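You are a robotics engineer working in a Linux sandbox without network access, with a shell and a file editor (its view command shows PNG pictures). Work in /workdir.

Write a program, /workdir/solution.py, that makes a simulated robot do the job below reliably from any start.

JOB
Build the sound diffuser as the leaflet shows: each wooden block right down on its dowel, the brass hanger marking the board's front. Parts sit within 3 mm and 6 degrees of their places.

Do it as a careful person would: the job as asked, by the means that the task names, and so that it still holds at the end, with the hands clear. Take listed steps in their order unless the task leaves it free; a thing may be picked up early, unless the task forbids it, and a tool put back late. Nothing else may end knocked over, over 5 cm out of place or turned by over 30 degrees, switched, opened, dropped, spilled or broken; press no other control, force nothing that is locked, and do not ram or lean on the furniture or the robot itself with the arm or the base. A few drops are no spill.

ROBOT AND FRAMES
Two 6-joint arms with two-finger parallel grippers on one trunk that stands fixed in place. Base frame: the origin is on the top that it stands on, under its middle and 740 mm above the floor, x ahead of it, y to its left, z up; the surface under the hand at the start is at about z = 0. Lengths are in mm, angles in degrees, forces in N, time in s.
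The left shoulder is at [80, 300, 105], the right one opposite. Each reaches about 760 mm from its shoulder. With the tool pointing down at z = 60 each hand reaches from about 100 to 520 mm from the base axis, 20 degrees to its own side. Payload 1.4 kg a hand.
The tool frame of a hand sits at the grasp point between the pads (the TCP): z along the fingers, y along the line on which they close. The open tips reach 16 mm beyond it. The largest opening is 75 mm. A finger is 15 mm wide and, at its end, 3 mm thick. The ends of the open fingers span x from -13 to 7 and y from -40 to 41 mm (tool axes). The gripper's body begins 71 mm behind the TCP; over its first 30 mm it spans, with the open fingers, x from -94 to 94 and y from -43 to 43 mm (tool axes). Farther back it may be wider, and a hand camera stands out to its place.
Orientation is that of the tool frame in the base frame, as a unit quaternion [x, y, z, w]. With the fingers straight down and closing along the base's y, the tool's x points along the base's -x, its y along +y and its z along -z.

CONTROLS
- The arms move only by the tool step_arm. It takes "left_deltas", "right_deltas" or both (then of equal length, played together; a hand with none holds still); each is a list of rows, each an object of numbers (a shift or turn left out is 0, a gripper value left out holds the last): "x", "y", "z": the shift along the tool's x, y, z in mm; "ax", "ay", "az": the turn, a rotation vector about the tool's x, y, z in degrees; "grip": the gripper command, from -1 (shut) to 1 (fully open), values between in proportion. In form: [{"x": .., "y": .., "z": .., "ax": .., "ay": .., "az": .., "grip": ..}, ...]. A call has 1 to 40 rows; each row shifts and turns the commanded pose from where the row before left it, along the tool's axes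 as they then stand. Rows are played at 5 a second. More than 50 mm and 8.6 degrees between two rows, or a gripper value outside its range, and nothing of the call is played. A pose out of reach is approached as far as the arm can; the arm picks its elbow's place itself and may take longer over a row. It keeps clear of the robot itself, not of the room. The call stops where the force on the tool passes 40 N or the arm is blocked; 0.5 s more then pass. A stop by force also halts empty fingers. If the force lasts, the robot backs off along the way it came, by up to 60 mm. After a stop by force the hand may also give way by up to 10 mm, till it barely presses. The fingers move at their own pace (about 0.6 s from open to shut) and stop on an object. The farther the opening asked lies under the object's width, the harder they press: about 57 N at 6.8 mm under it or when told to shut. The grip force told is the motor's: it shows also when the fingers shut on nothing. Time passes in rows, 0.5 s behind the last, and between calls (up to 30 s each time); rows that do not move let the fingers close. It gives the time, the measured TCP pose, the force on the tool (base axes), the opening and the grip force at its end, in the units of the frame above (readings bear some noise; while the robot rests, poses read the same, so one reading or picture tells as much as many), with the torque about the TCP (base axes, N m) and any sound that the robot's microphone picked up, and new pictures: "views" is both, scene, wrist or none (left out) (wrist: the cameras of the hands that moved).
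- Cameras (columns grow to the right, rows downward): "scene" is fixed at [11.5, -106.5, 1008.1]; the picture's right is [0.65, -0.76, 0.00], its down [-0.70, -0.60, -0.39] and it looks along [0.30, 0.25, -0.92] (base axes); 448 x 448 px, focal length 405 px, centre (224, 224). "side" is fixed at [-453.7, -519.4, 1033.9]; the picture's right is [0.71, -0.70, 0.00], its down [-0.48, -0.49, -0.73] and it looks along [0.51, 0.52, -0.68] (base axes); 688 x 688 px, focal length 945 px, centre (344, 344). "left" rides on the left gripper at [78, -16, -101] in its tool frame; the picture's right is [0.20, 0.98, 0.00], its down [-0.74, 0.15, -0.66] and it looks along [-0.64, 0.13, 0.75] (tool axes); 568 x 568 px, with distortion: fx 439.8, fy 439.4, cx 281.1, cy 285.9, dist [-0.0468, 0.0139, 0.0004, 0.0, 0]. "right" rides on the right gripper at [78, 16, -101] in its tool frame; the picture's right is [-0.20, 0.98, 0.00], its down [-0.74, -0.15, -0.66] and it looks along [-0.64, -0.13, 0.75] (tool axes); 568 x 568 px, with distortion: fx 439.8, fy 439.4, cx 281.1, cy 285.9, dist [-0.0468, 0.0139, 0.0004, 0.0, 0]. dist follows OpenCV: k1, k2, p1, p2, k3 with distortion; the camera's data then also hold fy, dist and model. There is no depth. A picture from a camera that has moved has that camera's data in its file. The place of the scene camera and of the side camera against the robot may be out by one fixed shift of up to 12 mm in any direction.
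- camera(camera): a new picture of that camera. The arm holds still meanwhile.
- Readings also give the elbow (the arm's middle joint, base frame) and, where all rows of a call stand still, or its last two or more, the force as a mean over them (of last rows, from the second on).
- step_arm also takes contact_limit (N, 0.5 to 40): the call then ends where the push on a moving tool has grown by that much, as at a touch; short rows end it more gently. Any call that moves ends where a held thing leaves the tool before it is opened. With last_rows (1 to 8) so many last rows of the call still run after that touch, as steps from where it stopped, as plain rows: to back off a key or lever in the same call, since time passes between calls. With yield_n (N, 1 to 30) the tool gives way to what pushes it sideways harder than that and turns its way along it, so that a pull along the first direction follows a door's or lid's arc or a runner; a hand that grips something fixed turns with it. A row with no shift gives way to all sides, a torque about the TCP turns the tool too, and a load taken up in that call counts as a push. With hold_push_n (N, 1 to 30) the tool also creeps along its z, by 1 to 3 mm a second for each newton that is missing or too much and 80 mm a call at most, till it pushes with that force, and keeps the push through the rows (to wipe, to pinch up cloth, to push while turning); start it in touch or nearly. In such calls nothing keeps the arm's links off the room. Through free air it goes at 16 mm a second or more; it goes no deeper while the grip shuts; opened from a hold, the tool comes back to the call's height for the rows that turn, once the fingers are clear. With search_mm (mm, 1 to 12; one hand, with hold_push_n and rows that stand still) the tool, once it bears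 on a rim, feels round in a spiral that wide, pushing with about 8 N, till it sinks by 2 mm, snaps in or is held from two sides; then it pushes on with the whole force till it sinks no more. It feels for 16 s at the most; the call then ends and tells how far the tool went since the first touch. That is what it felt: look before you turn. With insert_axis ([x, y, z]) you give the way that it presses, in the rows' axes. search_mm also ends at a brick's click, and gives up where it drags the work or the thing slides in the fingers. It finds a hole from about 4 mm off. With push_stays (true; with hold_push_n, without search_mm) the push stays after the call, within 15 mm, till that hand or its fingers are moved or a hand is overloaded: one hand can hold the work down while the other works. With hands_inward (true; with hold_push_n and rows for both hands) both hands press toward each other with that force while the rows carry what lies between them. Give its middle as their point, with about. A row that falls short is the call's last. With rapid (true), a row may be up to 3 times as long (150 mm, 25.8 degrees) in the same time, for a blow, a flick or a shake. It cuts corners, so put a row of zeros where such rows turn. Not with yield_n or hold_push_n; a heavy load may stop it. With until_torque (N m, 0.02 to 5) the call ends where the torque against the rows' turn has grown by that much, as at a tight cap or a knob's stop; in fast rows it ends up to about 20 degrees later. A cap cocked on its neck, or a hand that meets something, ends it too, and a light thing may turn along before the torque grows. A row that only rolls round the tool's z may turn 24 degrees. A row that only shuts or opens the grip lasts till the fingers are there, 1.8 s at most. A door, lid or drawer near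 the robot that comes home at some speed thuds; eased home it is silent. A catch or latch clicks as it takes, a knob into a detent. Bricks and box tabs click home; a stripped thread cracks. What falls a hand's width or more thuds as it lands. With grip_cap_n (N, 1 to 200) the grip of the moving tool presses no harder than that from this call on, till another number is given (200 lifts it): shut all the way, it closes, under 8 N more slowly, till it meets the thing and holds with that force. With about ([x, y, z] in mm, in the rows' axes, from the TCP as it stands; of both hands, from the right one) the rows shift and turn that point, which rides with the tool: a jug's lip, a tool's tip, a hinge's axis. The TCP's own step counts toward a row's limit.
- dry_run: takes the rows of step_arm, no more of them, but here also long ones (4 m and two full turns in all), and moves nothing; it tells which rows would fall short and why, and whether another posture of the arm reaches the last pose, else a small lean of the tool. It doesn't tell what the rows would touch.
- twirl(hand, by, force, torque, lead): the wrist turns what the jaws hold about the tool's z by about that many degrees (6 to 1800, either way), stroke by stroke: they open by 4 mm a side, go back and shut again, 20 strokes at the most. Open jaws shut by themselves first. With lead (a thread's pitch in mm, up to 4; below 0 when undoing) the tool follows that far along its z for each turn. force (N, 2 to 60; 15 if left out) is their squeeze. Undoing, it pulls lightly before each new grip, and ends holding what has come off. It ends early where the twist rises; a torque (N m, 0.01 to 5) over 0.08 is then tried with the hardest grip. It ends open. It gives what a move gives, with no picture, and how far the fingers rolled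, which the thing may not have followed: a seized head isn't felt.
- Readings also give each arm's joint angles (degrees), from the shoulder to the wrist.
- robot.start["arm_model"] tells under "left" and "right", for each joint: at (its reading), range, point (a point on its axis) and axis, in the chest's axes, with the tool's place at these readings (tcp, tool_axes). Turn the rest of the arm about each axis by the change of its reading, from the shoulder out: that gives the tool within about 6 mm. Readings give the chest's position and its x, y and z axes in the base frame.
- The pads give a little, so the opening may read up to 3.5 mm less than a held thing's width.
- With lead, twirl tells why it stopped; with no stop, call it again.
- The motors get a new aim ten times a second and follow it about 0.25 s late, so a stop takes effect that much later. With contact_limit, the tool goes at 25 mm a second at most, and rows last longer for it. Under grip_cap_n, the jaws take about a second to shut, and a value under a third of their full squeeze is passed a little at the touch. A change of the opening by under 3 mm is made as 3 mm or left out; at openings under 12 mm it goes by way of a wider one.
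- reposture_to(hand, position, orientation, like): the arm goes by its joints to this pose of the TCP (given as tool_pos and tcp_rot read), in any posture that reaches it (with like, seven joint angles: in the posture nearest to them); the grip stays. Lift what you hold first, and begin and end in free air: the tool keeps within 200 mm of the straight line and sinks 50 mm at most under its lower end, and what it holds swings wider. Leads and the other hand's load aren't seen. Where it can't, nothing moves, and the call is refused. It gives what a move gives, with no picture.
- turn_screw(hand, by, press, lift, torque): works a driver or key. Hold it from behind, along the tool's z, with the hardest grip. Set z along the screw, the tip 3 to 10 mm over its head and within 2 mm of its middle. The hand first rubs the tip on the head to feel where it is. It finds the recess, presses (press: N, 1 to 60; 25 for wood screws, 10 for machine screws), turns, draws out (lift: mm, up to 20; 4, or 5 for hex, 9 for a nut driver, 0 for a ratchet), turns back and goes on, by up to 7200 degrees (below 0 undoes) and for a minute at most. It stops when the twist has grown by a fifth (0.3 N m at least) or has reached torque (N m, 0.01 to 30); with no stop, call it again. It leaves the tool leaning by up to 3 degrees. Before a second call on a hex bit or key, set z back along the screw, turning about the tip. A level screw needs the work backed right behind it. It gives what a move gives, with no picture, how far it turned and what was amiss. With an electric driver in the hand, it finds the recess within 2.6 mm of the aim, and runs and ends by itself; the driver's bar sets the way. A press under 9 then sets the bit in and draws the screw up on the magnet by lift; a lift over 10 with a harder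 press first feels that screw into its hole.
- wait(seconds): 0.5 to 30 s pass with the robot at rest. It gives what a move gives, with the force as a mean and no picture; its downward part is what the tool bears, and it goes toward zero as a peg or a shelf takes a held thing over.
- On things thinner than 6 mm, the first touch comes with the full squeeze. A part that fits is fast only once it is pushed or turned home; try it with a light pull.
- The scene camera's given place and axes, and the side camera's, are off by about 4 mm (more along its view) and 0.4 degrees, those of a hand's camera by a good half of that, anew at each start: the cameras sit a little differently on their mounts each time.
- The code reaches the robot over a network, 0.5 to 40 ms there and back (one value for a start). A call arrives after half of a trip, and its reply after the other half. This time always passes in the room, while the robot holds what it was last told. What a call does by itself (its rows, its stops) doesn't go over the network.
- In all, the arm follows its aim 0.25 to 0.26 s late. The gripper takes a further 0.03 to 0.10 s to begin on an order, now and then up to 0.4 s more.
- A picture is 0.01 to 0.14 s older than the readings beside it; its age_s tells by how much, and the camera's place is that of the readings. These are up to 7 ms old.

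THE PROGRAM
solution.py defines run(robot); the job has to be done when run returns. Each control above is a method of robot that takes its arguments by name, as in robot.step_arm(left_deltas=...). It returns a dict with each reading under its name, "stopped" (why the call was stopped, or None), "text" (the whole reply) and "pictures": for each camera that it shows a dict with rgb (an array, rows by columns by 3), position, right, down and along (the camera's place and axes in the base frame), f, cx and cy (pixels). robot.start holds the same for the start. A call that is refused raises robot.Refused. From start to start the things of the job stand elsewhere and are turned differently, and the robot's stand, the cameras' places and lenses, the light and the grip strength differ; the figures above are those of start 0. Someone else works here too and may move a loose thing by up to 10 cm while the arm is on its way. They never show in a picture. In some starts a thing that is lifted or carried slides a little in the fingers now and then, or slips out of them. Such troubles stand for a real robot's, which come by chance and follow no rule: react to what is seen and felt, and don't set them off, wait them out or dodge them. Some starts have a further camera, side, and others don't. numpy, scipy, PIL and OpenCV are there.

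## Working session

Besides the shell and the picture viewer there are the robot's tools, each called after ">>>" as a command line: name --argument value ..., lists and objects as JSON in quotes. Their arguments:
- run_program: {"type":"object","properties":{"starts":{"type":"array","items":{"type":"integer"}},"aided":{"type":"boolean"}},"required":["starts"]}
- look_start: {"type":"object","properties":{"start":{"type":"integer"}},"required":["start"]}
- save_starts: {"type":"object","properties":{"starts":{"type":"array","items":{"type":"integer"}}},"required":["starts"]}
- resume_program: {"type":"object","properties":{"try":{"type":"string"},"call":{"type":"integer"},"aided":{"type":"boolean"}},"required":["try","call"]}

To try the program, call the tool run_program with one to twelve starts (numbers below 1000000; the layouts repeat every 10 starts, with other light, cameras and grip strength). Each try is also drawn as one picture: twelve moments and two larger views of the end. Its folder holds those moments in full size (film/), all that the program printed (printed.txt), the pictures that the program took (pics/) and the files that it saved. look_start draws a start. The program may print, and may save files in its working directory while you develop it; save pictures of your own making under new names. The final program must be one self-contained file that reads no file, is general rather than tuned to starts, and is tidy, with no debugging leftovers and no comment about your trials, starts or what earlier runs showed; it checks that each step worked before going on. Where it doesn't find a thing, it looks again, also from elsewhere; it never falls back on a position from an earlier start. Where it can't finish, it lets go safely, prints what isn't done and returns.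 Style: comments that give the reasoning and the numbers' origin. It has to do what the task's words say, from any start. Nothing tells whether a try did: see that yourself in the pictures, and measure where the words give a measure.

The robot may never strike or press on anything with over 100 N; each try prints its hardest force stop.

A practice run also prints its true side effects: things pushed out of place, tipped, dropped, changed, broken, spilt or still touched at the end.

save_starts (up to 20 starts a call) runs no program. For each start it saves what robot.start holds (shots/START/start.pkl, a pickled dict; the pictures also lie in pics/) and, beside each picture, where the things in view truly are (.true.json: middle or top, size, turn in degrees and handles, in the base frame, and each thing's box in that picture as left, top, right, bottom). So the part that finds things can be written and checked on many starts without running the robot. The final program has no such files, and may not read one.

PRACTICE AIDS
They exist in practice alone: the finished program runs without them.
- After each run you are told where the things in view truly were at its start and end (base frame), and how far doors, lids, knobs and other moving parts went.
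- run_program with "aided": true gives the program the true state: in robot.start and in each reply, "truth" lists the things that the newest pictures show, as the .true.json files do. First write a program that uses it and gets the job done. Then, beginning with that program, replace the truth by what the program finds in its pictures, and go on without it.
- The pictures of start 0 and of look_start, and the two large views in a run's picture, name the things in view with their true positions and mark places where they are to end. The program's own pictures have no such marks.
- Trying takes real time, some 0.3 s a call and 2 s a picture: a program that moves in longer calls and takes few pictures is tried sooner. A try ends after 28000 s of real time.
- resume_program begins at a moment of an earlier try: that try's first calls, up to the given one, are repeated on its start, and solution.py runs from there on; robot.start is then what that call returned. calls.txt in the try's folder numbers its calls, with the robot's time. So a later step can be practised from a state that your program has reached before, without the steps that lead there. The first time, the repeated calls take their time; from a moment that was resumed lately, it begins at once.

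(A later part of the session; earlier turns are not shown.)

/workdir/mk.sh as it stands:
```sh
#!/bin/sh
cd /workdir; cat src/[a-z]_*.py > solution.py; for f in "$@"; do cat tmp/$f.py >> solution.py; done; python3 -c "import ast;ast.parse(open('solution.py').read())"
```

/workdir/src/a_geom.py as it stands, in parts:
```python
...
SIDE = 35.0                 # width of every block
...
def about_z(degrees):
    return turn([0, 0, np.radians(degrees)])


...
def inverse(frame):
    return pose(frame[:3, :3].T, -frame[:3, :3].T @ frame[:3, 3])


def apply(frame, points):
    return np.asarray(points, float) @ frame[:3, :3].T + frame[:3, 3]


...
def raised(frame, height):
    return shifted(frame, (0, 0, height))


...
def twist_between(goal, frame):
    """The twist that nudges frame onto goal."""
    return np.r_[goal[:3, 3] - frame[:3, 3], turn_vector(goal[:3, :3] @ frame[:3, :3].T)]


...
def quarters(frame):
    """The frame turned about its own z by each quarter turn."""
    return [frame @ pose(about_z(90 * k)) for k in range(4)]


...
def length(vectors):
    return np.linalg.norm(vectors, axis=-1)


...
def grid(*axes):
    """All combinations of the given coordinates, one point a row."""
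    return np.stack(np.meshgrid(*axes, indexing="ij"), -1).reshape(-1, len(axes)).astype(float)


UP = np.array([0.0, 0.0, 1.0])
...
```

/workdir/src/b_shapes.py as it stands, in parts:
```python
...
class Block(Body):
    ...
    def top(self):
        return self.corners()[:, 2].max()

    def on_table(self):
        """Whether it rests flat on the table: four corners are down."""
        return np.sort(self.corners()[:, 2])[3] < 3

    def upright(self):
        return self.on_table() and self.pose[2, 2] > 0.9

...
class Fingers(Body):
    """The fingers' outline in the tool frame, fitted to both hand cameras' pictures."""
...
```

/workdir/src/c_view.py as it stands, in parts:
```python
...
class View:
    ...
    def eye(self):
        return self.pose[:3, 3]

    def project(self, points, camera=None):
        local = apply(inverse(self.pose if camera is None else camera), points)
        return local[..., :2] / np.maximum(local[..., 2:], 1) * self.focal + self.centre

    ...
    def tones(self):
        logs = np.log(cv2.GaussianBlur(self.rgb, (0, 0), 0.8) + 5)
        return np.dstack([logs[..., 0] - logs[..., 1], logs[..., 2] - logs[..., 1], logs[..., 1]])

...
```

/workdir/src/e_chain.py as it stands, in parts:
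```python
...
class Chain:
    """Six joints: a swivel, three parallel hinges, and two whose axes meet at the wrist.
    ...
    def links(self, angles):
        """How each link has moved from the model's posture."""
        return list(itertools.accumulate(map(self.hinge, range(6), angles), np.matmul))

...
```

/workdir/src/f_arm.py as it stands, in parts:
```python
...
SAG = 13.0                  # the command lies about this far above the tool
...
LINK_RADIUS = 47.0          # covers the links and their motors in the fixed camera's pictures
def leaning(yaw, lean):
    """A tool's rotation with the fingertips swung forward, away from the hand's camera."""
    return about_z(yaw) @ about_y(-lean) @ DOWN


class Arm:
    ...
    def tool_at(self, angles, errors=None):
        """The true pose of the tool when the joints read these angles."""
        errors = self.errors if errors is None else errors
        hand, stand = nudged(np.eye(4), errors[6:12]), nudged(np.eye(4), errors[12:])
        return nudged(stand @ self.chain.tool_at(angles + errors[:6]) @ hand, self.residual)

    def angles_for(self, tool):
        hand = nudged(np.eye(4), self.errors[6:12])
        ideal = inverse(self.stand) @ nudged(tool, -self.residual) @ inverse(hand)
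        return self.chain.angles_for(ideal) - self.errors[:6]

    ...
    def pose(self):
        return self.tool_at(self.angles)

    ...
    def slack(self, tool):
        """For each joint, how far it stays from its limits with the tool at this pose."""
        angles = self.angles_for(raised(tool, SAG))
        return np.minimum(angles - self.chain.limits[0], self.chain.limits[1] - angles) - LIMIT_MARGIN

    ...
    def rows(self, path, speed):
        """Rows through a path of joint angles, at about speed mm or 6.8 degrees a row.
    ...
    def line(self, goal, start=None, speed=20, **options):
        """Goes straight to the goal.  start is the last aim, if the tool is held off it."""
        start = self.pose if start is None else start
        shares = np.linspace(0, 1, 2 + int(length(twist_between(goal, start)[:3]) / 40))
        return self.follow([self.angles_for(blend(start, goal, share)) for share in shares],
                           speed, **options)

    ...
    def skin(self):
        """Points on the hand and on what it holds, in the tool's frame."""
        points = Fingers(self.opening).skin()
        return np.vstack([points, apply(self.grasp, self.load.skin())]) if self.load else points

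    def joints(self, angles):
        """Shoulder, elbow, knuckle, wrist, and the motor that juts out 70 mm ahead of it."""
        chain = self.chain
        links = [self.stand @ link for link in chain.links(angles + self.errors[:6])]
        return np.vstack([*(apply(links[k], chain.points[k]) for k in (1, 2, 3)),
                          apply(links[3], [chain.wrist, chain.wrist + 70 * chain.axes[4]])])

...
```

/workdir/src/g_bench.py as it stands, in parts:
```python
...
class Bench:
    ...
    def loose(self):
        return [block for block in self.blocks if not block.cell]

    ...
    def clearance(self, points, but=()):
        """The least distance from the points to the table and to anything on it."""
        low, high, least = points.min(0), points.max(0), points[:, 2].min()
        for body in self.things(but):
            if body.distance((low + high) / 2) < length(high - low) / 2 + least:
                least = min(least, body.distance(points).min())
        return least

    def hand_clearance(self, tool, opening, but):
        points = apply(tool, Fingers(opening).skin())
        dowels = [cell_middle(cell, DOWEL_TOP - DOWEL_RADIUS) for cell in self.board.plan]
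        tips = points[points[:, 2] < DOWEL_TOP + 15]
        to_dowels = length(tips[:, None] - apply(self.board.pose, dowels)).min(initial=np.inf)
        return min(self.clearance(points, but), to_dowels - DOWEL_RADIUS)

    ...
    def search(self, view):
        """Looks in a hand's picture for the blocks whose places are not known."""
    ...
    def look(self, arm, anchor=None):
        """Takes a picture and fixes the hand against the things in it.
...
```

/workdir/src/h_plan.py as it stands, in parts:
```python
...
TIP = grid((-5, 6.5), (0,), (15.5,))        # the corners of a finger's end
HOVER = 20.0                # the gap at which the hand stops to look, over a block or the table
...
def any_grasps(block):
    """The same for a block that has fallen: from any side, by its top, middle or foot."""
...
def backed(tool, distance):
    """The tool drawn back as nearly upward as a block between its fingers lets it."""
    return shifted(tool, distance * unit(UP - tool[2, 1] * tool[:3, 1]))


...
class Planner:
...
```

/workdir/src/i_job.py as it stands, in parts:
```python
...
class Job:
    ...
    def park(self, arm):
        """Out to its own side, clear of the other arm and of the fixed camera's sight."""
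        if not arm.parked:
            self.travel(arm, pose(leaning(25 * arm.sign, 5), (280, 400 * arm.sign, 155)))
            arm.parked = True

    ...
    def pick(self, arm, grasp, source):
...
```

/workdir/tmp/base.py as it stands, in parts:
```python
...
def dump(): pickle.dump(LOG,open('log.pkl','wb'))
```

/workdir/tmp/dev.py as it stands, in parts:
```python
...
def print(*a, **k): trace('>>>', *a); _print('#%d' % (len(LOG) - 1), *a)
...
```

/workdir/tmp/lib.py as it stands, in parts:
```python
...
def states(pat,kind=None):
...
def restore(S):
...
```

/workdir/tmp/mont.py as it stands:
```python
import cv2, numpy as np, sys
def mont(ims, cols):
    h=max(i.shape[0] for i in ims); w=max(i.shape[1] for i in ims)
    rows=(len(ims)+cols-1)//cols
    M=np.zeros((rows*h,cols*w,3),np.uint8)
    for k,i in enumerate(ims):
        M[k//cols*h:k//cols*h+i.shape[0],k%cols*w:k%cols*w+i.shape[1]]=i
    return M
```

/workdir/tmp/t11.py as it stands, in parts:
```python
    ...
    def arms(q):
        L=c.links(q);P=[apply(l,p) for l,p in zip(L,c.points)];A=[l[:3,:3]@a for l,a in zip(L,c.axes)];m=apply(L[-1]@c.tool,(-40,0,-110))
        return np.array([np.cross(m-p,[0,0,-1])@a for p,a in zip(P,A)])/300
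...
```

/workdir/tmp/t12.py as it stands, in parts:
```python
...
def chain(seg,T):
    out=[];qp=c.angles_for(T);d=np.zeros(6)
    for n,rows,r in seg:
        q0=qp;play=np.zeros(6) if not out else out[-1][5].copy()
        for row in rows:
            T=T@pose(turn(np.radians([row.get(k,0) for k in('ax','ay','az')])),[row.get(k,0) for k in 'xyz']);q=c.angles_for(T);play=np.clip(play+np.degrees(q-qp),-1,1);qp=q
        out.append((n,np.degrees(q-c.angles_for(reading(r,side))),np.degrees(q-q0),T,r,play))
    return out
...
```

```bash
cd /workdir && cat > tmp/probe.py <<'E'

# ======== development: map the robot's self-clearance with dry_run ========
import pickle, time
def run(robot):
    job = Job(robot); rng = np.random.default_rng(int(robot.start['pictures']['scene']['rgb'].sum())); out = []; t0 = time.time()
    for arm in job.arms: job.park(arm)
    while len(out) < 900 and time.time() - t0 < 700:
        arm = job.arms[len(out) % 2]
        R = leaning(rng.uniform(-180, 180), rng.uniform(-72, 72))
        goal = pose(R, (rng.uniform(20, 270), rng.uniform(-340, 340), 15))
        tools = [raised(goal, h) for h in np.arange(120, -1, -8)]
        tools = [t for t in tools if arm.slack(raised(t, -SAG)).min() > 0]
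        if len(tools) < 10: continue
        middle = pose(leaning(-20 * arm.sign, 5), (300, 200 * arm.sign, 150))
        way = [arm.angles, *np.linspace(arm.angles, arm.angles_for(middle), 4)[1:], *np.linspace(arm.angles_for(middle), arm.angles_for(tools[0]), 14)[1:], *map(arm.angles_for, tools[1:])]
        poses = [arm.chain.tool_at(a) for a in way]; rows = []
        for here, there in zip(poses, poses[1:]):
            step = twist_between(inverse(here) @ there, np.eye(4))
            rows.append(dict(zip(("x", "y", "z", "ax", "ay", "az"), np.r_[step[:3], np.degrees(step[3:])].tolist())))
        try: r = robot.dry_run(**{arm.side + '_deltas': rows})
        except robot.Refused as e: r = dict(text='REFUSED ' + str(e))
        out.append(dict(side=arm.side, way=np.array(way), poses=np.array(poses), reply={k: v for k, v in r.items() if k not in ('pictures', 'truth')}))
    pickle.dump((robot.start, out), open('probe.pkl', 'wb')); print(len(out), time.time() - t0)
E
./mk.sh probe
```

```text
(no output)
```

>>> run_program --starts '[0,4,6]' --aided true

```text
start 0: the program ran to its end; ended at 41 s after 902 calls; force stops 0; side effects: none; picture: runs/012_start0/film.png
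truly, at the start (base frame, mm): diffuser board middle [327.0, 102.0, 16.0], turned -92.0 degrees; white diffuser block middle [221.0, 234.0, 13.0], turned -77.0 degrees; white diffuser block middle [321.0, -105.0, 13.0], turned -80.0 degrees; white diffuser block middle [146.0, 224.0, 13.0], turned -73.0 degrees; red diffuser block middle [159.0, -12.0, 24.0], turned -94.0 degrees; white diffuser block middle [315.0, 224.0, 13.0], turned -93.0 degrees; red diffuser block middle [312.0, -30.0, 24.0], turned -108.0 degrees; blue diffuser block middle [299.0, 285.0, 34.0], turned -76.0 degrees; red diffuser block middle [181.0, -68.0, 24.0], turned -93.0 degrees; blue diffuser block middle [385.0, 221.0, 34.0], turned -90.0 degrees; black diffuser block middle [376.0, -47.0, 45.0], turned -111.0 degrees; blue diffuser block middle [412.0, 322.0, 34.0], turned -63.0 degrees; black diffuser block middle [387.0, -121.0, 45.0], turned -110.0 degrees; blue diffuser block middle [448.0, 246.0, 34.0], turned -81.0 degrees; black diffuser block middle [455.0, -70.0, 45.0], turned -78.0 degrees; orange knob middle [415.0, 410.0, 9.0], turned -180.0 degrees
truly, at the end (base frame, mm): diffuser board middle [327.0, 102.0, 16.0], turned -92.0 degrees; white diffuser block middle [221.0, 234.0, 13.0], turned -77.0 degrees; white diffuser block middle [321.0, -105.0, 13.0], turned -80.0 degrees; white diffuser block middle [146.0, 224.0, 13.0], turned -73.0 degrees; red diffuser block middle [159.0, -12.0, 24.0], turned -94.0 degrees; white diffuser block middle [315.0, 224.0, 13.0], turned -93.0 degrees; red diffuser block middle [312.0, -30.0, 24.0], turned -108.0 degrees; blue diffuser block middle [299.0, 285.0, 34.0], turned -76.0 degrees; red diffuser block middle [181.0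, -68.0, 24.0], turned -93.0 degrees; blue diffuser block middle [385.0, 221.0, 34.0], turned -90.0 degrees; black diffuser block middle [376.0, -47.0, 45.0], turned -111.0 degrees; blue diffuser block middle [412.0, 322.0, 34.0], turned -63.0 degrees; black diffuser block middle [387.0, -121.0, 45.0], turned -110.0 degrees; blue diffuser block middle [448.0, 246.0, 34.0], turned -81.0 degrees; black diffuser block middle [455.0, -70.0, 45.0], turned -78.0 degrees; white piano key middle [304.0, 422.0, 8.0], turned -89.0 degrees
900 364.66358494758606

start 4: the program ran to its end; ended at 52 s after 902 calls; force stops 0; side effects: none; picture: runs/012_start4/film.png
truly, at the start (base frame, mm): diffuser board middle [349.0, 94.0, 16.0], turned -89.0 degrees; white diffuser block middle [227.0, 212.0, 13.0], turned -83.0 degrees; white diffuser block middle [215.0, -39.0, 13.0], turned -90.0 degrees; white diffuser block middle [237.0, 306.0, 13.0], turned -77.0 degrees; red diffuser block middle [150.0, -73.0, 24.0], turned -95.0 degrees; white diffuser block middle [283.0, 222.0, 13.0], turned -81.0 degrees; red diffuser block middle [311.0, -51.0, 24.0], turned -85.0 degrees; blue diffuser block middle [314.0, 297.0, 34.0], turned -86.0 degrees; red diffuser block middle [272.0, -125.0, 24.0], turned -99.0 degrees; blue diffuser block middle [404.0, 227.0, 34.0], turned -90.0 degrees; black diffuser block middle [383.0, -54.0, 45.0], turned -70.0 degrees; blue diffuser block middle [418.0, 289.0, 34.0], turned -69.0 degrees; black diffuser block middle [395.0, -138.0, 45.0], turned -64.0 degrees; blue diffuser block middle [459.0, 231.0, 34.0], turned -89.0 degrees; black diffuser block middle [453.0, -31.0, 45.0], turned -125.0 degrees; orange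 knob middle [415.0, 410.0, 9.0], turned -180.0 degrees
truly, at the end (base frame, mm): diffuser board middle [349.0, 94.0, 16.0], turned -89.0 degrees; white diffuser block middle [227.0, 212.0, 13.0], turned -83.0 degrees; white diffuser block middle [215.0, -39.0, 13.0], turned -90.0 degrees; white diffuser block middle [237.0, 306.0, 13.0], turned -77.0 degrees; red diffuser block middle [150.0, -73.0, 24.0], turned -95.0 degrees; white diffuser block middle [283.0, 222.0, 13.0], turned -81.0 degrees; red diffuser block middle [311.0, -51.0, 24.0], turned -85.0 degrees; blue diffuser block middle [314.0, 297.0, 34.0], turned -86.0 degrees; red diffuser block middle [272.0, -125.0, 24.0], turned -99.0 degrees; blue diffuser block middle [404.0, 227.0, 34.0], turned -90.0 degrees; black diffuser block middle [383.0, -54.0, 45.0], turned -70.0 degrees; blue diffuser block middle [418.0, 289.0, 34.0], turned -69.0 degrees; black diffuser block middle [395.0, -138.0, 45.0], turned -64.0 degrees; blue diffuser block middle [459.0, 231.0, 34.0], turned -89.0 degrees; black diffuser block middle [453.0, -31.0, 45.0], turned -125.0 degrees; white piano key middle [304.0, 422.0, 8.0], turned -89.0 degrees
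900 386.1635100841522

start 6: the program ran to its end; ended at 44 s after 902 calls; force stops 0; side effects: none; picture: runs/012_start6/film.png
truly, at the start (base frame, mm): diffuser board middle [288.0, 48.0, 16.0], turned -86.0 degrees; white diffuser block middle [140.0, 154.0, 13.0], turned -79.0 degrees; white diffuser block middle [129.0, -23.0, 13.0], turned -113.0 degrees; white diffuser block middle [192.0, 237.0, 13.0], turned -92.0 degrees; red diffuser block middle [96.0, -83.0, 24.0], turned -83.0 degrees; white diffuser block middle [207.0, 180.0, 13.0], turned -114.0 degrees; red diffuser block middle [252.0, -105.0, 24.0], turned -67.0 degrees; blue diffuser block middle [279.0, 250.0, 34.0], turned -71.0 degrees; red diffuser block middle [344.0, -160.0, 24.0], turned -93.0 degrees; blue diffuser block middle [329.0, 187.0, 34.0], turned -93.0 degrees; black diffuser block middle [343.0, -100.0, 45.0], turned -33.0 degrees; blue diffuser block middle [344.0, 271.0, 34.0], turned -105.0 degrees; black diffuser block middle [406.0, -168.0, 45.0], turned -79.0 degrees; blue diffuser block middle [426.0, 86.0, 34.0], turned -80.0 degrees; black diffuser block middle [412.0, -80.0, 45.0], turned -73.0 degrees; orange knob middle [365.0, 360.0, 9.0], turned -180.0 degrees
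truly, at the end (base frame, mm): diffuser board middle [288.0, 48.0, 16.0], turned -86.0 degrees; white diffuser block middle [140.0, 154.0, 13.0], turned -79.0 degrees; white diffuser block middle [129.0, -23.0, 13.0], turned -113.0 degrees; white diffuser block middle [192.0, 237.0, 13.0], turned -92.0 degrees; red diffuser block middle [96.0, -83.0, 24.0], turned -83.0 degrees; white diffuser block middle [207.0, 180.0, 13.0], turned -114.0 degrees; red diffuser block middle [252.0, -105.0, 24.0], turned -67.0 degrees; blue diffuser block middle [279.0, 250.0, 34.0], turned -71.0 degrees; red diffuser block middle [344.0, -160.0, 24.0], turned -93.0 degrees; blue diffuser block middle [329.0, 187.0, 34.0], turned -93.0 degrees; black diffuser block middle [343.0, -100.0, 45.0], turned -33.0 degrees; blue diffuser block middle [344.0, 271.0, 34.0], turned -105.0 degrees; black diffuser block middle [406.0, -168.0, 45.0], turned -79.0 degrees; blue diffuser block middle [426.0, 86.0, 34.0], turned -80.0 degrees; black diffuser block middle [412.0, -80.0, 45.0], turned -73.0 degrees; white piano key middle [259.0, 423.0, 8.0], turned -90.0 degrees
900 381.7192258834839
```

```bash
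cd /workdir && ./mk.sh dev && python3 - <<'E'
import pickle,collections,re
st,out=pickle.load(open('runs/012_start0/probe.pkl','rb'))
seen=set();C=collections.Counter()
for o in out:
    t=re.sub(r'-?[\d.]+','N',o['reply']['text'])[:150];C[t]+=1
    if t not in seen and len(seen)<5: seen.add(t);print(o['reply']['text'][:900]);print({k:(str(v)[:60]) for k,v in o['reply'].items() if k!='text'});print()
for t,c in C.most_common(8): print(c,repr(t))
E
```

```text
left hand would fall short: row 25, 26, 27, 28, 29, 30, 31 (row 25: the arm would meet the robot's body; short by 10.0 mm and 0.0 degrees; no clear posture reaches the last pose from here)
{'stopped': 'None', 'left hand would fall short': 'row 25, 26, 27, 28, 29, 30, 31 (row 25: the arm would meet t'}

every row is in reach
{'stopped': 'None', 'every row is in reach': ''}

right hand would fall short: row 12, 13, 14, 15, 16, 17, 18, 19, 20, 21, 22, 23, 24, 25, 26, 27, 28 (row 12: the arm would meet the robot's body; short by 16.0 mm and 7.0 degrees; no clear posture reaches the last pose from here; it does with the tool turned by [13.0, 7.0, 0.0] degrees about the base axes)
{'stopped': 'None', 'right hand would fall short': 'row 12, 13, 14, 15, 16, 17, 18, 19, 20, 21, 22, 23, 24, 25, '}

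right hand would fall short: row 30, 31 (row 30: the arm would meet the robot's body; short by 3.0 mm and 0.0 degrees; no clear posture reaches the last pose from here; it does with the tool turned by [-14.0, 4.0, -3.0] degrees about the base axes)
{'stopped': 'None', 'right hand would fall short': "row 30, 31 (row 30: the arm would meet the robot's body; sho"}

left hand would fall short: row 17, 18, 19, 20, 21, 22, 23, 24, 25, 26, 27, 28, 29 (row 17: the arm would meet the robot's body; short by 8.0 mm and 0.0 degrees; another posture of the arm reaches the last pose)
{'stopped': 'None', 'left hand would fall short': 'row 17, 18, 19, 20, 21, 22, 23, 24, 25, 26, 27, 28, 29 (row '}

518 'every row is in reach'
23 "right hand would fall short: row N, N, N, N, N, N, N, N, N, N, N, N, N (row N: the arm would meet the robot's body; short by N mm and N degrees; no cl"
17 "left hand would fall short: row N, N, N, N, N, N, N, N, N, N, N, N, N, N, N (row N: the arm would meet the robot's body; short by N mm and N degrees; "
16 "left hand would fall short: row N, N, N, N, N, N, N, N, N, N, N, N, N, N, N, N, N (row N: the arm would meet the robot's body; short by N mm and N deg"
16 "left hand would fall short: row N, N, N, N, N, N, N, N, N, N, N, N, N, N, N, N (row N: the arm would meet the robot's body; short by N mm and N degree"
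16 "right hand would fall short: row N, N, N, N, N, N, N, N, N, N, N, N (row N: the arm would meet the robot's body; short by N mm and N degrees; no clear"
15 "left hand would fall short: row N, N, N, N, N, N, N, N, N, N, N, N, N (row N: the arm would meet the robot's body; short by N mm and N degrees; no cle"
14 "left hand would fall short: row N, N, N, N, N (row N: the arm would meet the robot's body; short by N mm and N degrees; no clear posture reaches the l"
```

```bash
cd /workdir/tmp && cat > t40.py <<'E'
from lib import *
import re,collections
D=[];why=collections.Counter()
for f in sorted(glob.glob('/workdir/runs/012_*/probe.pkl')):
    st,out=pickle.load(open(f,'rb'));ch={s:Chain(st,s) for s in('left','right')}
    for n,o in enumerate(out):
        t=o['reply']['text'];m=re.search(r'\(row (\d+): ([^;]*); short by ([\d.]+) mm and ([\d.]+)',t);k=int(m[1]) if m else len(o['poses'])
        if m: why[m[2]]+=1
        for i in range(4,min(k+1,len(o['poses']))):
            if i==k and 'body' not in m[2]: continue
            if i<k-3 and i%3: continue
            c=ch[o['side']];L=c.links(o['way'][i]);J=np.vstack([*(apply(L[j],c.points[j]) for j in(1,2,3)),apply(L[3],[c.wrist,c.wrist+70*c.axes[4]])])
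            D.append((o['side']=='left',i==k,o['poses'][i],J,o['way'][i],float(m[3]) if i==k else 0,i>=18))
print(why,len(D),sum(d[1] for d in D));print(ch['left'].points,ch['left'].wrist,ch['left'].tool,ch['right'].points[0])
pickle.dump(D,open('probe_data.pkl','wb'))
left=np.array([d[0] for d in D]);bad=np.array([d[1] for d in D]);T=np.array([d[2] for d in D]);J=np.array([d[3] for d in D])
sg=np.where(left,1,-1)[:,None]
P={n:T[:,:3,:3]@np.array(p,float)+T[:,:3,3] for n,p in dict(tcp=(0,0,0),cam=(78,0,-101),rail=(-94,0,-85),body=(0,0,-85),neck=(0,0,-140)).items()}
P.update(elbow=J[:,1],knuckle=J[:,2],wrist=J[:,3],motor=J[:,4])
f0=ch['left'].points[0]
for n,p in P.items():
    p=p*np.c_[np.ones(len(p)),sg,np.ones(len(p))]
    print(n.ljust(8),*['%s free %s bad %s |'%(k,np.percentile(d[~bad],[0,.5]).round(),np.percentile(d[bad],[5,30]).round()) for k,d in dict(trunk=length(p[:,:2]),own=length(p[:,:2]-f0[:2]),other=length(p[:,:2]-f0[:2]*(1,-1))).items()])
E
python3 t40.py
```

```text
Counter({"the arm would meet the robot's body": 1126, 'the arm would meet the other arm': 60}) 25370 1126
[[ 59.9 300.2  64.1]
 [ 79.9 300.1 105. ]
 [193.8 299.4 343.2]
 [446.  297.8 344.6]
 [484.  297.6 269.8]
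 [443.8 297.6 235.3]] [444.51 297.84 270.59] [[ -1.    -0.    -0.02 397.2 ]
 [ -0.     1.    -0.01 296.8 ]
 [  0.02  -0.01  -1.   105.2 ]
 [  0.     0.     0.     1.  ]] [  59.9 -299.8   64.1]
tcp      trunk free [35. 67.] bad [ 67. 148.] | own free [59. 93.] bad [ 79. 123.] | other free [ 58. 112.] bad [144. 338.] |
cam      trunk free [ 9. 43.] bad [ 49. 156.] | own free [ 2. 37.] bad [44. 98.] | other free [ 64. 133.] bad [204. 378.] |
rail     trunk free [ 2. 40.] bad [ 39. 122.] | own free [ 93. 124.] bad [118. 170.] | other free [ 52. 107.] bad [147. 316.] |
body     trunk free [17. 72.] bad [ 67. 126.] | own free [26. 82.] bad [ 78. 120.] | other free [106. 144.] bad [174. 344.] |
neck     trunk free [ 2. 63.] bad [ 51. 120.] | own free [13. 68.] bad [ 66. 125.] | other free [115. 147.] bad [189. 350.] |
elbow    trunk free [ 84. 116.] bad [141. 256.] | own free [0. 1.] bad [ 8. 53.] | other free [362. 391.] bad [429. 550.] |
knuckle  trunk free [ 9. 47.] bad [ 35. 103.] | own free [ 4. 53.] bad [ 54. 143.] | other free [116. 158.] bad [193. 337.] |
wrist    trunk free [ 9. 53.] bad [ 38. 106.] | own free [33. 87.] bad [ 81. 143.] | other free [120. 143.] bad [176. 341.] |
motor    trunk free [ 9. 37.] bad [ 39. 122.] | own free [ 0. 31.] bad [ 27. 150.] | other free [ 61. 107.] bad [172. 341.] |
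```

```bash
cd /workdir/tmp && cat > t41.py <<'E'
from lib import *
from scipy.spatial import cKDTree
D=pickle.load(open('probe_data.pkl','rb'))
left=np.array([d[0] for d in D]);bad=np.array([d[1] for d in D]);T=np.array([d[2] for d in D]);J=np.array([d[3] for d in D]);sg=np.c_[np.ones(len(D)),np.where(left,1,-1),np.ones(len(D))]
P={('tool',x,y,z):(T[:,:3,:3]@np.array((x,0,z),float)+T[:,:3,3]) for x in(-90,-60,-30,0,30,60,90) for y in (0,) for z in(10,-20,-50,-80,-110,-140,-170)}
for a,b,n in((0,1,'upper'),(1,2,'fore'),(2,3,'kn'),(3,4,'mot')):
    for s in (.25,.5,.75,1): P[(n,s)]=J[:,a]*(1-s)+J[:,b]*s
P={k:v*sg for k,v in P.items()}
F=np.vstack([grid(np.arange(-40,101,20),np.arange(-340,341,20),np.arange(5,400,25))])
cov={}
for k,p in P.items():
    r=cKDTree(p[~bad]).query(F,k=3)[0][:,2];cov[k]=(r,length(F[:,None]-p[bad][None])<r[:,None])
todo=np.ones(bad.sum(),bool)
for it in range(16):
    k=max(cov,key=lambda k:(cov[k][1][:,todo]).sum(1).max());r,c=cov[k];i=c[:,todo].sum(1).argmax()
    print(k,F[i],r[i].round(),'covers',c[i].sum(),'new',(c[i]&todo).sum(),'left',(todo&~c[i]).sum());todo&=~c[i]
E
OMP_NUM_THREADS=2 timeout 550 python3 t41.py
```

```text
('fore', 0.5) [-40. 160. 330.] 74.0 covers 54 new 54 left 1072
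('tool', -60, 0, -20) [ 60. 300.  55.] 125.0 covers 46 new 46 left 1026
('tool', -30, 0, -20) [ 80. 260.  80.] 78.0 covers 46 new 30 left 996
('tool', -30, 0, -20) [  0. 320.  30.] 158.0 covers 32 new 26 left 970
('fore', 0.5) [-40. 120. 230.] 106.0 covers 25 new 23 left 947
('tool', -60, 0, -80) [ 60. 300. 130.] 115.0 covers 35 new 21 left 926
('tool', 0, 0, -20) [-40.   0. 330.] 200.0 covers 21 new 20 left 906
('tool', -30, 0, 10) [100. 280. 105.] 65.0 covers 25 new 17 left 889
('tool', 30, 0, -170) [ 80. 320. 180.] 69.0 covers 17 new 17 left 872
('tool', -60, 0, -110) [-40. -20. 230.] 60.0 covers 20 new 15 left 857
('tool', 90, 0, -110) [ 40. 280. 105.] 40.0 covers 15 new 15 left 842
('fore', 0.5) [  0. 200. 355.] 37.0 covers 24 new 14 left 828
('tool', -30, 0, -20) [100. 320. 105.] 69.0 covers 22 new 13 left 815
('tool', -90, 0, -80) [-40. -20.  80.] 77.0 covers 15 new 12 left 803
('tool', -30, 0, -80) [ 20.  20. 130.] 56.0 covers 17 new 12 left 791
('tool', -60, 0, -50) [ 60. 240.   5.] 112.0 covers 14 new 11 left 780
```

```bash
cd /workdir/tmp && rm -f a.png && cat > t42.py <<'E'
from lib import *
D=pickle.load(open('probe_data.pkl','rb'))
left=np.array([d[0] for d in D]);bad=np.array([d[1] for d in D]);T=np.array([d[2] for d in D]);J=np.array([d[3] for d in D]);A=np.array([d[4] for d in D]);short=np.array([d[5] for d in D])
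S=Fingers(75).skin()[::2]
def seg(p,a,b):
    d=b-a;t=(((p-a)*d).sum(-1)/(d*d).sum(-1)).clip(0,1);return length(p-a-t[...,None]*d)
H=S@T[:,:3,:3].transpose(0,2,1)+T[:,None,:3,3];f=np.c_[np.full(len(D),60.),np.where(left,300,-300),np.zeros(len(D))][:,None]
fore=J[:,1,None]+np.linspace(0,1,8)[:,None]*(J[:,2]-J[:,1])[:,None];wr=np.concatenate([J[:,2:],(J[:,2:3]+J[:,3:4])/2],1)
O=np.zeros((1,1,3))
X=dict(h_trunk=seg(H,O,O+UP*1000).min(1),h_own=seg(H,f,f+UP*105).min(1),h_other=seg(H,f*(1,-1,1),f*(1,-1,1)+UP*105).min(1),h_upper=seg(H,J[:,:1],J[:,1:2]).min(1),
 w_trunk=seg(wr,O,O+UP*1000).min(1),f_trunk=seg(fore,O,O+UP*1000).min(1),w_own=seg(wr,f,f+UP*105).min(1),w_upper=seg(wr,J[:,:1],J[:,1:2]).min(1),h_chest=seg(H,np.array([[[0,-300,105.]]]),np.array([[[0,300,105.]]])).min(1))
for k,d in X.items(): print(k,'free',np.percentile(d[~bad],[0,.2,1,3]).round(),'bad',np.percentile(d[bad],[1,10,30,50]).round())
pickle.dump(X,open('probe_X.pkl','wb'))
im=np.full((760,1200,3),255,np.uint8)
for c,(n,p) in enumerate(dict(tcp=T[:,:3,3],body=apply(np.eye(4),T[:,:3,3]-85*T[:,:3,2]),wrist=J[:,3]).items()):
    for q,l,b in zip(p,left,bad):
        if b: cv2.circle(im,(int(100+c*400+q[0]*.9),int(380-q[1]*(1 if l else -1)*.9)),2,(0,0,255) if l else (255,0,0),-1)
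    for y in(-300,0,300): cv2.circle(im,(int(100+c*400+54*(y!=0)),int(380-y*.9)),6,(0,160,0),2)
cv2.imwrite('a.png',im);print(np.percentile(short[bad],[10,50,90]))
E
OMP_NUM_THREADS=2 timeout 550 python3 t42.py
```

```text
h_trunk free [ 0.  3.  8. 20.] bad [ 2.  7. 34. 98.]
h_own free [14. 42. 59. 70.] bad [35. 53. 64. 86.]
h_other free [ 47.  61.  78. 104.] bad [ 59. 135. 262. 369.]
h_upper free [ 9. 25. 39. 49.] bad [19. 35. 45. 59.]
w_trunk free [ 2. 23. 41. 69.] bad [ 12.  35.  85. 153.]
f_trunk free [ 3. 14. 29. 60.] bad [ 10.  34.  81. 165.]
w_own free [ 36.  81. 107. 132.] bad [ 87. 139. 180. 211.]
w_upper free [ 16.  62.  84. 104.] bad [ 66. 105. 132. 174.]
h_chest free [0. 1. 3. 9.] bad [ 1.  4. 17. 37.]
[ 4.  8. 16.]
```

View /workdir/tmp/a.png

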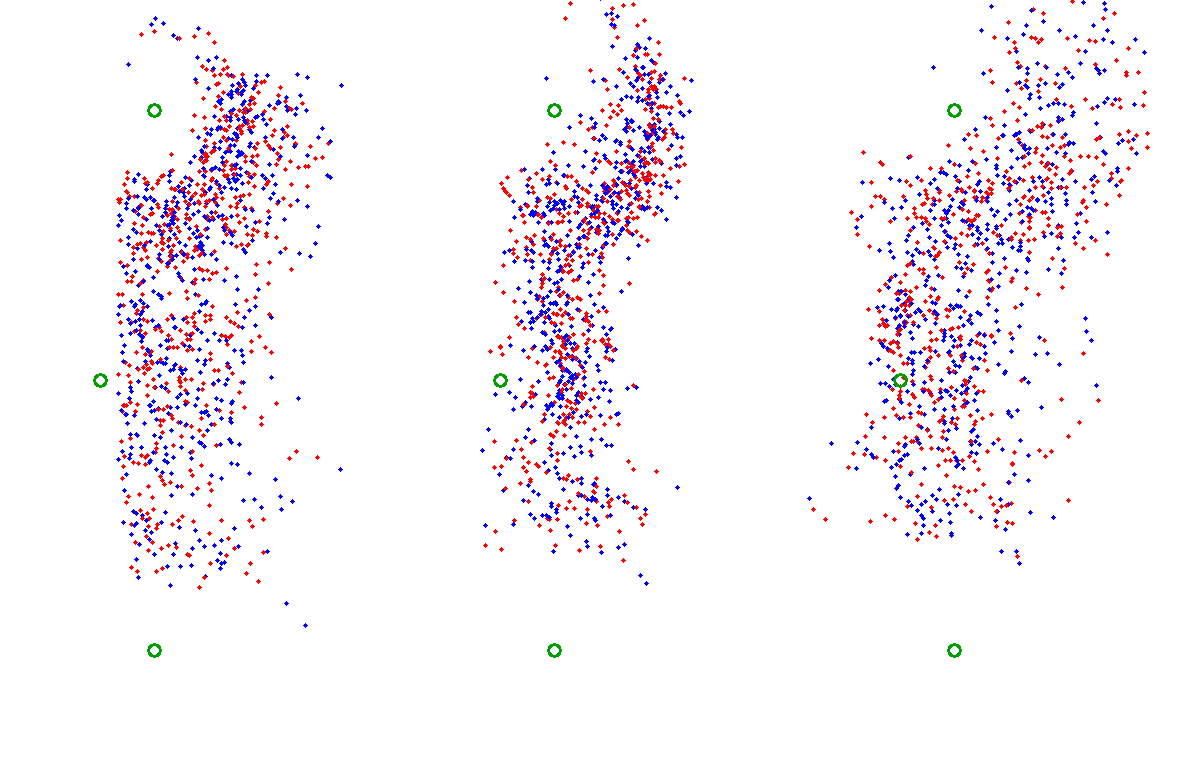

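```bash
cd /workdir/tmp && rm -f a.png && cat > t43.py <<'E'
from lib import *
D=[d for d in pickle.load(open('probe_data.pkl','rb')) if d[6]]
left=np.array([d[0] for d in D]);bad=np.array([d[1] for d in D]);T=np.array([d[2] for d in D]);J=np.array([d[3] for d in D]);sg=np.c_[np.ones(len(D)),np.where(left,1,-1),np.ones(len(D))]
print(len(D),bad.sum())
P={n:(T[:,:3,:3]@np.array(p,float)+T[:,:3,3])*sg for n,p in dict(tcp=(0,0,0),mid=(0,0,-50),body=(0,0,-100)).items()};P['wrist']=J[:,3]*sg
im=np.full((900,1280,3),255,np.uint8)
for c,(n,p) in enumerate(P.items()):
    for r,(lo,hi) in enumerate(((-200,-60),(-60,60),(60,180))):
        for b in(0,1):
            for q in p[(bad==b)&(p[:,1]>lo)&(p[:,1]<hi)]: cv2.circle(im,(int(c*320+50+q[0]*.9),int(r*300+290-q[2]*.9)),1+b,(0,0,255) if b else (190,190,190),-1)
        cv2.putText(im,'%s y %d..%d'%(n,lo,hi),(c*320+10,r*300+15),0,.5,(0,0,0));cv2.line(im,(c*320+50,r*300+20),(c*320+50,r*300+290),(0,150,0))
cv2.imwrite('a.png',im)
E
python3 t43.py
```

```text
13049 573
```

View /workdir/tmp/a.png

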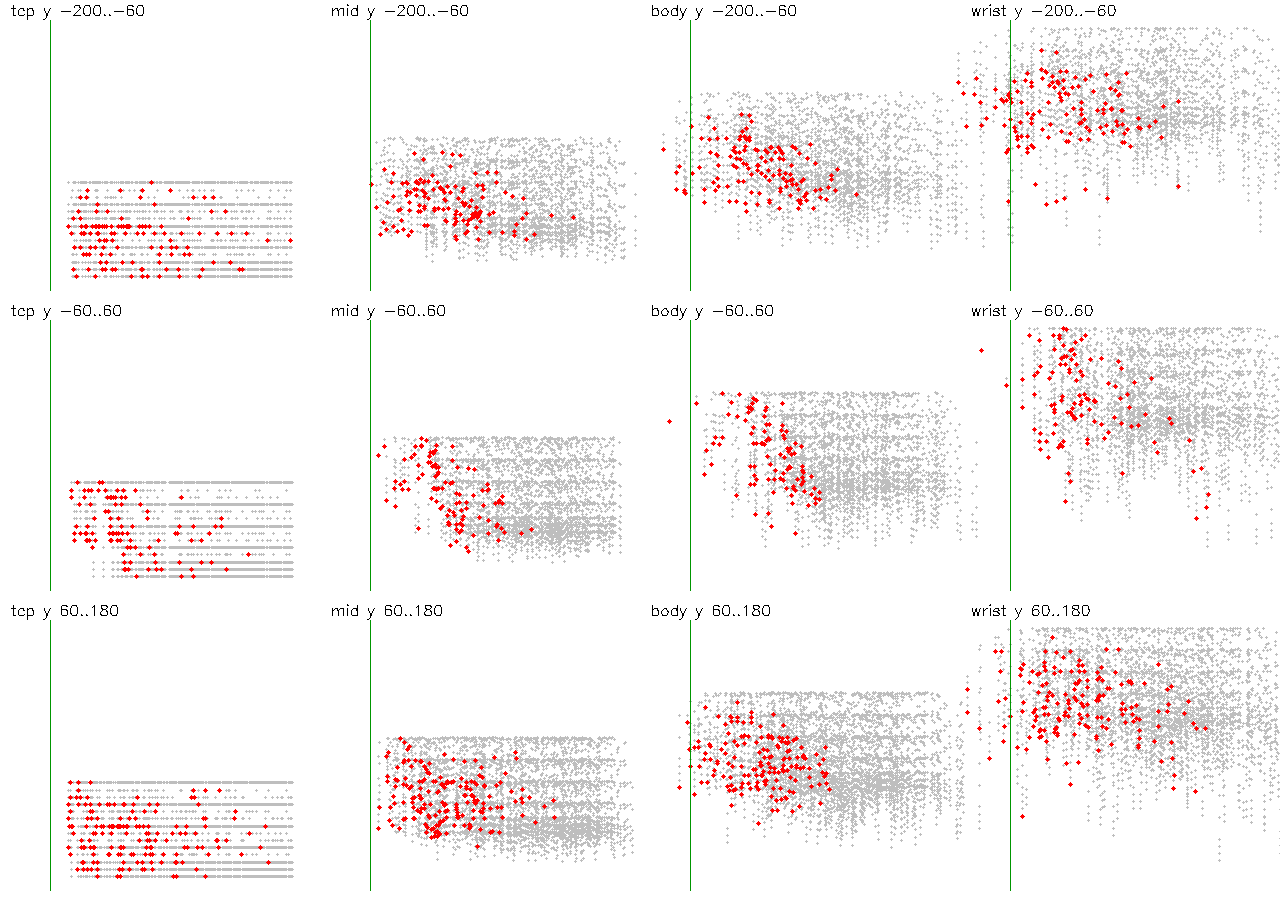

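```bash
cd /workdir/tmp && cat > t44.py <<'E'
from lib import *
from scipy.optimize import minimize
D=pickle.load(open('probe_data.pkl','rb'));seed=int(sys.argv[1]);rng=np.random.default_rng(seed)
left=np.array([d[0] for d in D]);bad=np.array([d[1] for d in D]);T=np.array([d[2] for d in D]);J=np.array([d[3] for d in D]);desc=np.array([d[6] for d in D])
near=np.zeros(len(D),bool)
for k in(1,2,3): near[:-k]|=bad[k:]
keep=bad|near|(rng.random(len(D))<.25);left,bad,T,J,desc=left[keep],bad[keep],T[keep],J[keep],desc[keep];sg=np.c_[np.ones(len(T)),np.where(left,1,-1),np.ones(len(T))][:,None]
def post(p,x,y,top): return np.sqrt((p[...,0]-x)**2+(p[...,1]-y)**2+np.maximum(p[...,2]-top,0)**2)
def seg(p,a,b):
    d=b-a;t=(((p-a)*d).sum(-1)/(d*d).sum(-1)).clip(0,1);return length(p-a-t[...,None]*d)
Js=J*sg;K=6
def parts(v):
    h=v[:3*K].reshape(K,3);b=v[3*K:]
    P=(np.c_[h[:,0],np.zeros(K),h[:,1]]@T[:,:3,:3].transpose(0,2,1)+T[:,None,:3,3])*sg
    P=np.concatenate([P,Js[:,2:5]],1);r=np.r_[h[:,2],b[:3]];b=b[3:]
    bar=np.hypot(P[...,0]-b[0],np.maximum(P[...,2]-b[1],0))-b[2]
    return np.stack([bar,post(P,b[3],0,b[4])-b[5],post(P,b[6],300,b[7])-b[8],post(P,b[6],-300,b[7])-b[8],seg(P,Js[:,:1],Js[:,1:2])-b[9]],2)-r[:,None]
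def gap(v): return parts(v).min((1,2))
def loss(v,w): g=gap(v)/w;z=np.where(bad,g,-g);return (np.where(bad,3,1)*np.log1p(np.logaddexp(0,z))).sum()
v=np.r_[np.ravel([(0,0,20),(-70,-70,30),(-30,-30,20),(0,-90,45),(75,-100,35),(0,-150,40)])+rng.normal(size=18)*8,35,35,35, 0,20,40, 0,100,50, 60,110,45,35.]
for w in(12,5,2.5):
    v=minimize(loss,v,args=(w,),method='L-BFGS-B',options=dict(maxiter=60,eps=.05)).x;g=gap(v)
    print(w,round(loss(v,w)),'missed',(g[bad]>0).mean().round(3),'false',(g[~bad]<0).mean().round(3),'bad gap pct',np.percentile(g[bad],[50,90,95,99]).round(),'desc',np.percentile(g[bad&desc],[50,90,95,99]).round(),flush=True)
print(v[:3*K].reshape(K,3).round(),v[3*K:].round());p=parts(v)[bad];print(np.bincount(p.reshape(len(p),-1).argmin(1),minlength=45).reshape(-1,5))
E
export OMP_NUM_THREADS=1; (timeout 560 python3 t44.py 0 > o0.txt 2>&1 & timeout 560 python3 t44.py 1 > o1.txt 2>&1; wait); cat o0.txt o1.txt
```

```text
12 2891 missed 0.345 false 0.099 bad gap pct [-6. 14. 18. 27.] desc [-0. 18. 21. 31.]
5 2728 missed 0.282 false 0.118 bad gap pct [-7. 10. 14. 23.] desc [-2. 12. 17. 25.]
2.5 3034 missed 0.275 false 0.118 bad gap pct [-6.  9. 14. 22.] desc [-2. 13. 16. 24.]
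[[ -23.  -28.   53.]
 [ -53. -151.   51.]
 [ -25.  -33.   20.]
 [ -42.  -77.   71.]
 [  76. -118.   17.]
 [  49. -178.   16.]] [  6.  53. -19.  70.  99. -44. -41. 231.  35.  31. -13. 126.  49.]
[[ 81   8 112  56 185]
 [  7  35   0   1   1]
 [  0   0   0   0   0]
 [ 99 110  26  11 118]
 [  1  23  18   4 106]
 [  0  29   0   0   9]
 [  0   0   0   0   0]
 [  1  84   0   0   1]
 [  0   0   0   0   0]]
12 2925 missed 0.351 false 0.099 bad gap pct [-5. 14. 19. 28.] desc [-0. 18. 23. 33.]
5 2765 missed 0.298 false 0.116 bad gap pct [-6. 10. 14. 24.] desc [-2. 12. 17. 27.]
2.5 3086 missed 0.292 false 0.119 bad gap pct [-6.  9. 14. 23.] desc [-2. 12. 16. 24.]
[[ -46.  -11.   21.]
 [ -42.  -78.   77.]
 [ -22.  -28.   58.]
 [ -15.  -87.   45.]
 [  74. -116.   24.]
 [  52. -187.   16.]] [ 10.  57. -65.  70.  97. -49. -43. 291.  30.  31. -15. 122.  44.]
[[  0   0   0   0   0]
 [ 96 106  28  10 119]
 [ 90   5 103  55 188]
 [  0   0   0   0   0]
 [  1  24  19   5 108]
 [  0  27   0   0   9]
 [  0   0   0   0   0]
 [  7 124   0   1   1]
 [  0   0   0   0   0]]
```

```bash
cd /workdir/tmp && rm -f a.png && cat > t45.py <<'E'
from lib import *
for run in('011_start2','011_start3'):
    S=states(run,'plan')[-1];b,_,_=restore(S);P=Planner(b)
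    k=[k for k in b.loose() if not k.upright()];print(run,[(x.colour,x.pose[:3,3].round(),x.pose[:3,2].round(2)) for x in k],'leaflet',b.leaflet.pose[:3,3].round())
    k=max(k,key=lambda x:x.top());R=[]
    for (m,g),arm in itertools.product(any_grasps(k),b.arms):
        for f in quarters(k.pose):
            tool=f@g
            if tool[2,2]>-.3 or abs(tool[2,1])>.72: continue
            above=backed(tool,HOVER+k.top()-apply(tool,TIP)[:,2].min());sl=min(arm.slack(above).min(),arm.slack(tool).min())
            R.append((b.hand_clearance(tool,SIDE+9,[k]),b.clearance(arm.joints(arm.angles_for(tool))[2:])-LINK_RADIUS,np.degrees(sl),arm.sign,*tool[:3,3],*tool[:3,2]))
    R=np.array(R);print(R[np.argsort(-R[:,0])][:3].round(1));R=R[R[:,2]>0];print('in reach',len(R));print(R[np.argsort(-R[:,:2].min(1))][:4].round(1))
a=cv2.imread('/workdir/runs/011_start2/found359.jpg');c=cv2.imread('/workdir/runs/011_start3/found165.jpg');cv2.imwrite('a.png',np.hstack([a,c]))
E
python3 t45.py
```

```text
011_start2 [('black', array([483., 127.,  17.]), array([-0.03, -1.  ,  0.  ]))] leaflet [532.   4.  64.]
[[ -2.3   4.5   2.4   1.  484.4 153.5  31.5   0.   -0.   -1. ]
 [ -2.3  11.4 -27.3  -1.  484.4 153.5  31.5   0.   -0.   -1. ]
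 [ -3.8  10.    1.1   1.  484.6 160.9  30.8  -0.   -0.2  -1. ]]
in reach 77
[[ -2.3   4.5   2.4   1.  484.4 153.5  31.5   0.   -0.   -1. ]
 [ -3.8  10.    1.1   1.  484.6 160.9  30.8  -0.   -0.2  -1. ]
 [ -4.8   5.3   0.5   1.  483.4 124.   31.5   0.   -0.   -1. ]
 [ -5.9   1.5   2.4   1.  484.4 153.5  25.5   0.   -0.   -1. ]]
011_start3 [('red', array([337.,  72.,  36.]), array([-0.22,  0.98,  0.02])), ('black', array([165., -34.,  17.]), array([ 0.71, -0.7 ,  0.  ]))] leaflet [549.   4.  66.]
[[ -2.6  51.3 -43.7   1.  341.   56.3  44.3  -0.1   0.6  -0.8]
 [ -2.6  74.5  29.4  -1.  341.   56.3  44.3  -0.1   0.6  -0.8]
 [ -2.8  43.4  20.2  -1.  341.1  55.7  42.2  -0.2   0.8  -0.6]]
in reach 86
[[ -2.6  74.5  29.4  -1.  341.   56.3  44.3  -0.1   0.6  -0.8]
 [ -2.8  43.4  20.2  -1.  341.1  55.7  42.2  -0.2   0.8  -0.6]
 [ -2.9  41.1  20.2  -1.  341.1  55.7  38.4  -0.2   0.8  -0.6]
 [ -3.  117.    1.8  -1.  340.3  59.2  48.8  -0.    0.2  -1. ]]
```

View /workdir/tmp/a.png

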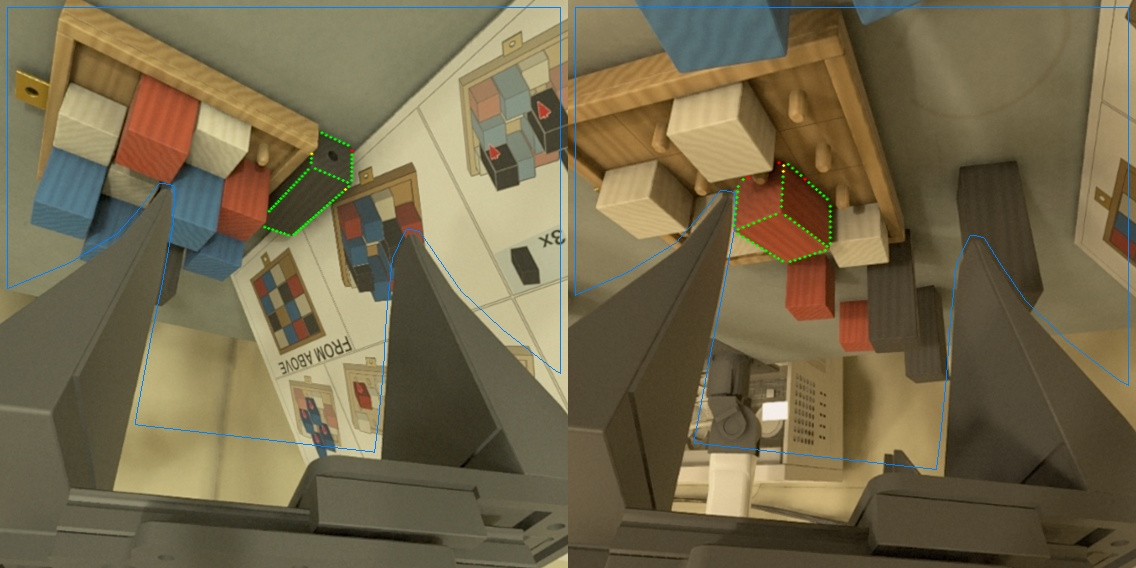

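```bash
cd /workdir/tmp && rm -f a.png && python3 - <<'E'
import pickle,glob,re,collections
C=collections.Counter()
for f in sorted(glob.glob('/workdir/runs/0[01][891]_*/log.pkl')):
    for n,(name,kw,r) in enumerate(pickle.load(open(f,'rb'))):
        m=re.search(r'out of reach.*?\(row \d+: ([^;]*);',r.get('text',''))
        if m: C[f.split('/')[3],m[1]]+=1
print(C)
E
cat > t46.py <<'E'
from lib import *
import lib
R=[];crops=[]
def sh(view,end,screens):
    r=_sh(view,end,screens)
    if r is None: return r
    circle=np.array([about_z(a)[:,0] for a in range(0,360,20)]);t=view.tones()
    i,o=(np.median(view.pick(t,view.project(apply(end,np.vstack([circle*q for q in rr])))),axis=0) for rr in((1,2,3),(8,10,12)))
    R.append((length(i-o),cur,*(i-o)))
    P=view.project(apply(end,grid(np.linspace(-20,20,60),np.linspace(-20,20,60),(0,)))).astype(np.float32).reshape(60,60,2)
    c=(255*(cv2.remap(view.rgb,P,None,1)[...,::-1].clip(0,255)/255)**.7).astype(np.uint8).copy();cv2.putText(c,'%.2f'%R[-1][0],(1,9),0,.35,(0,255,0));crops.append(c)
    return r
_sh=lib.shows_hole;lib.shows_hole=sh
for S in states('011_start'+sys.argv[1],'look'):
    if S['anchor'] in(None,'board'): continue
    b,arm,a=restore(S);cur=a.colour
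    if a.upright() and S['n']%4 or not(a.on_table() or a.pose[2,2]<.9): continue
    try: b.look(arm,a)
    except Trouble: pass
pickle.dump((R,crops),open('holes%s.pkl'%sys.argv[2],'wb'))
E
export OMP_NUM_THREADS=1; (timeout 560 python3 t46.py '[0-4]' 0 > o0.txt 2>&1 & timeout 560 python3 t46.py '[5-9]' 1 > o1.txt 2>&1; wait); cat o0.txt o1.txt; python3 - <<'E'
import pickle,numpy as np,cv2
R,C=[],[]
for k in '01': r,c=pickle.load(open('/workdir/tmp/holes%s.pkl'%k,'rb'));R+=r;C+=c
o=np.argsort([-r[0] for r in R])[:80];print(len(R));C=[C[k] for k in o];C+=[C[0]*0]*(-len(C)%20)
cv2.imwrite('/workdir/tmp/a.png',np.vstack([np.hstack(C[k:k+20]) for k in range(0,len(C),20)]))
E
```

```text
Counter({('009_start30', 'the arm would meet the other arm'): 127, ('011_start6', "the arm would meet the robot's body"): 45, ('009_start27', "the arm would meet the robot's body"): 16, ('011_start4', "the arm would meet the robot's body"): 6, ('009_start15', "the arm would meet the robot's body"): 5, ('008_start15', "the arm would meet the robot's body"): 1, ('011_start0', "the arm would meet the robot's body"): 1})
79
```

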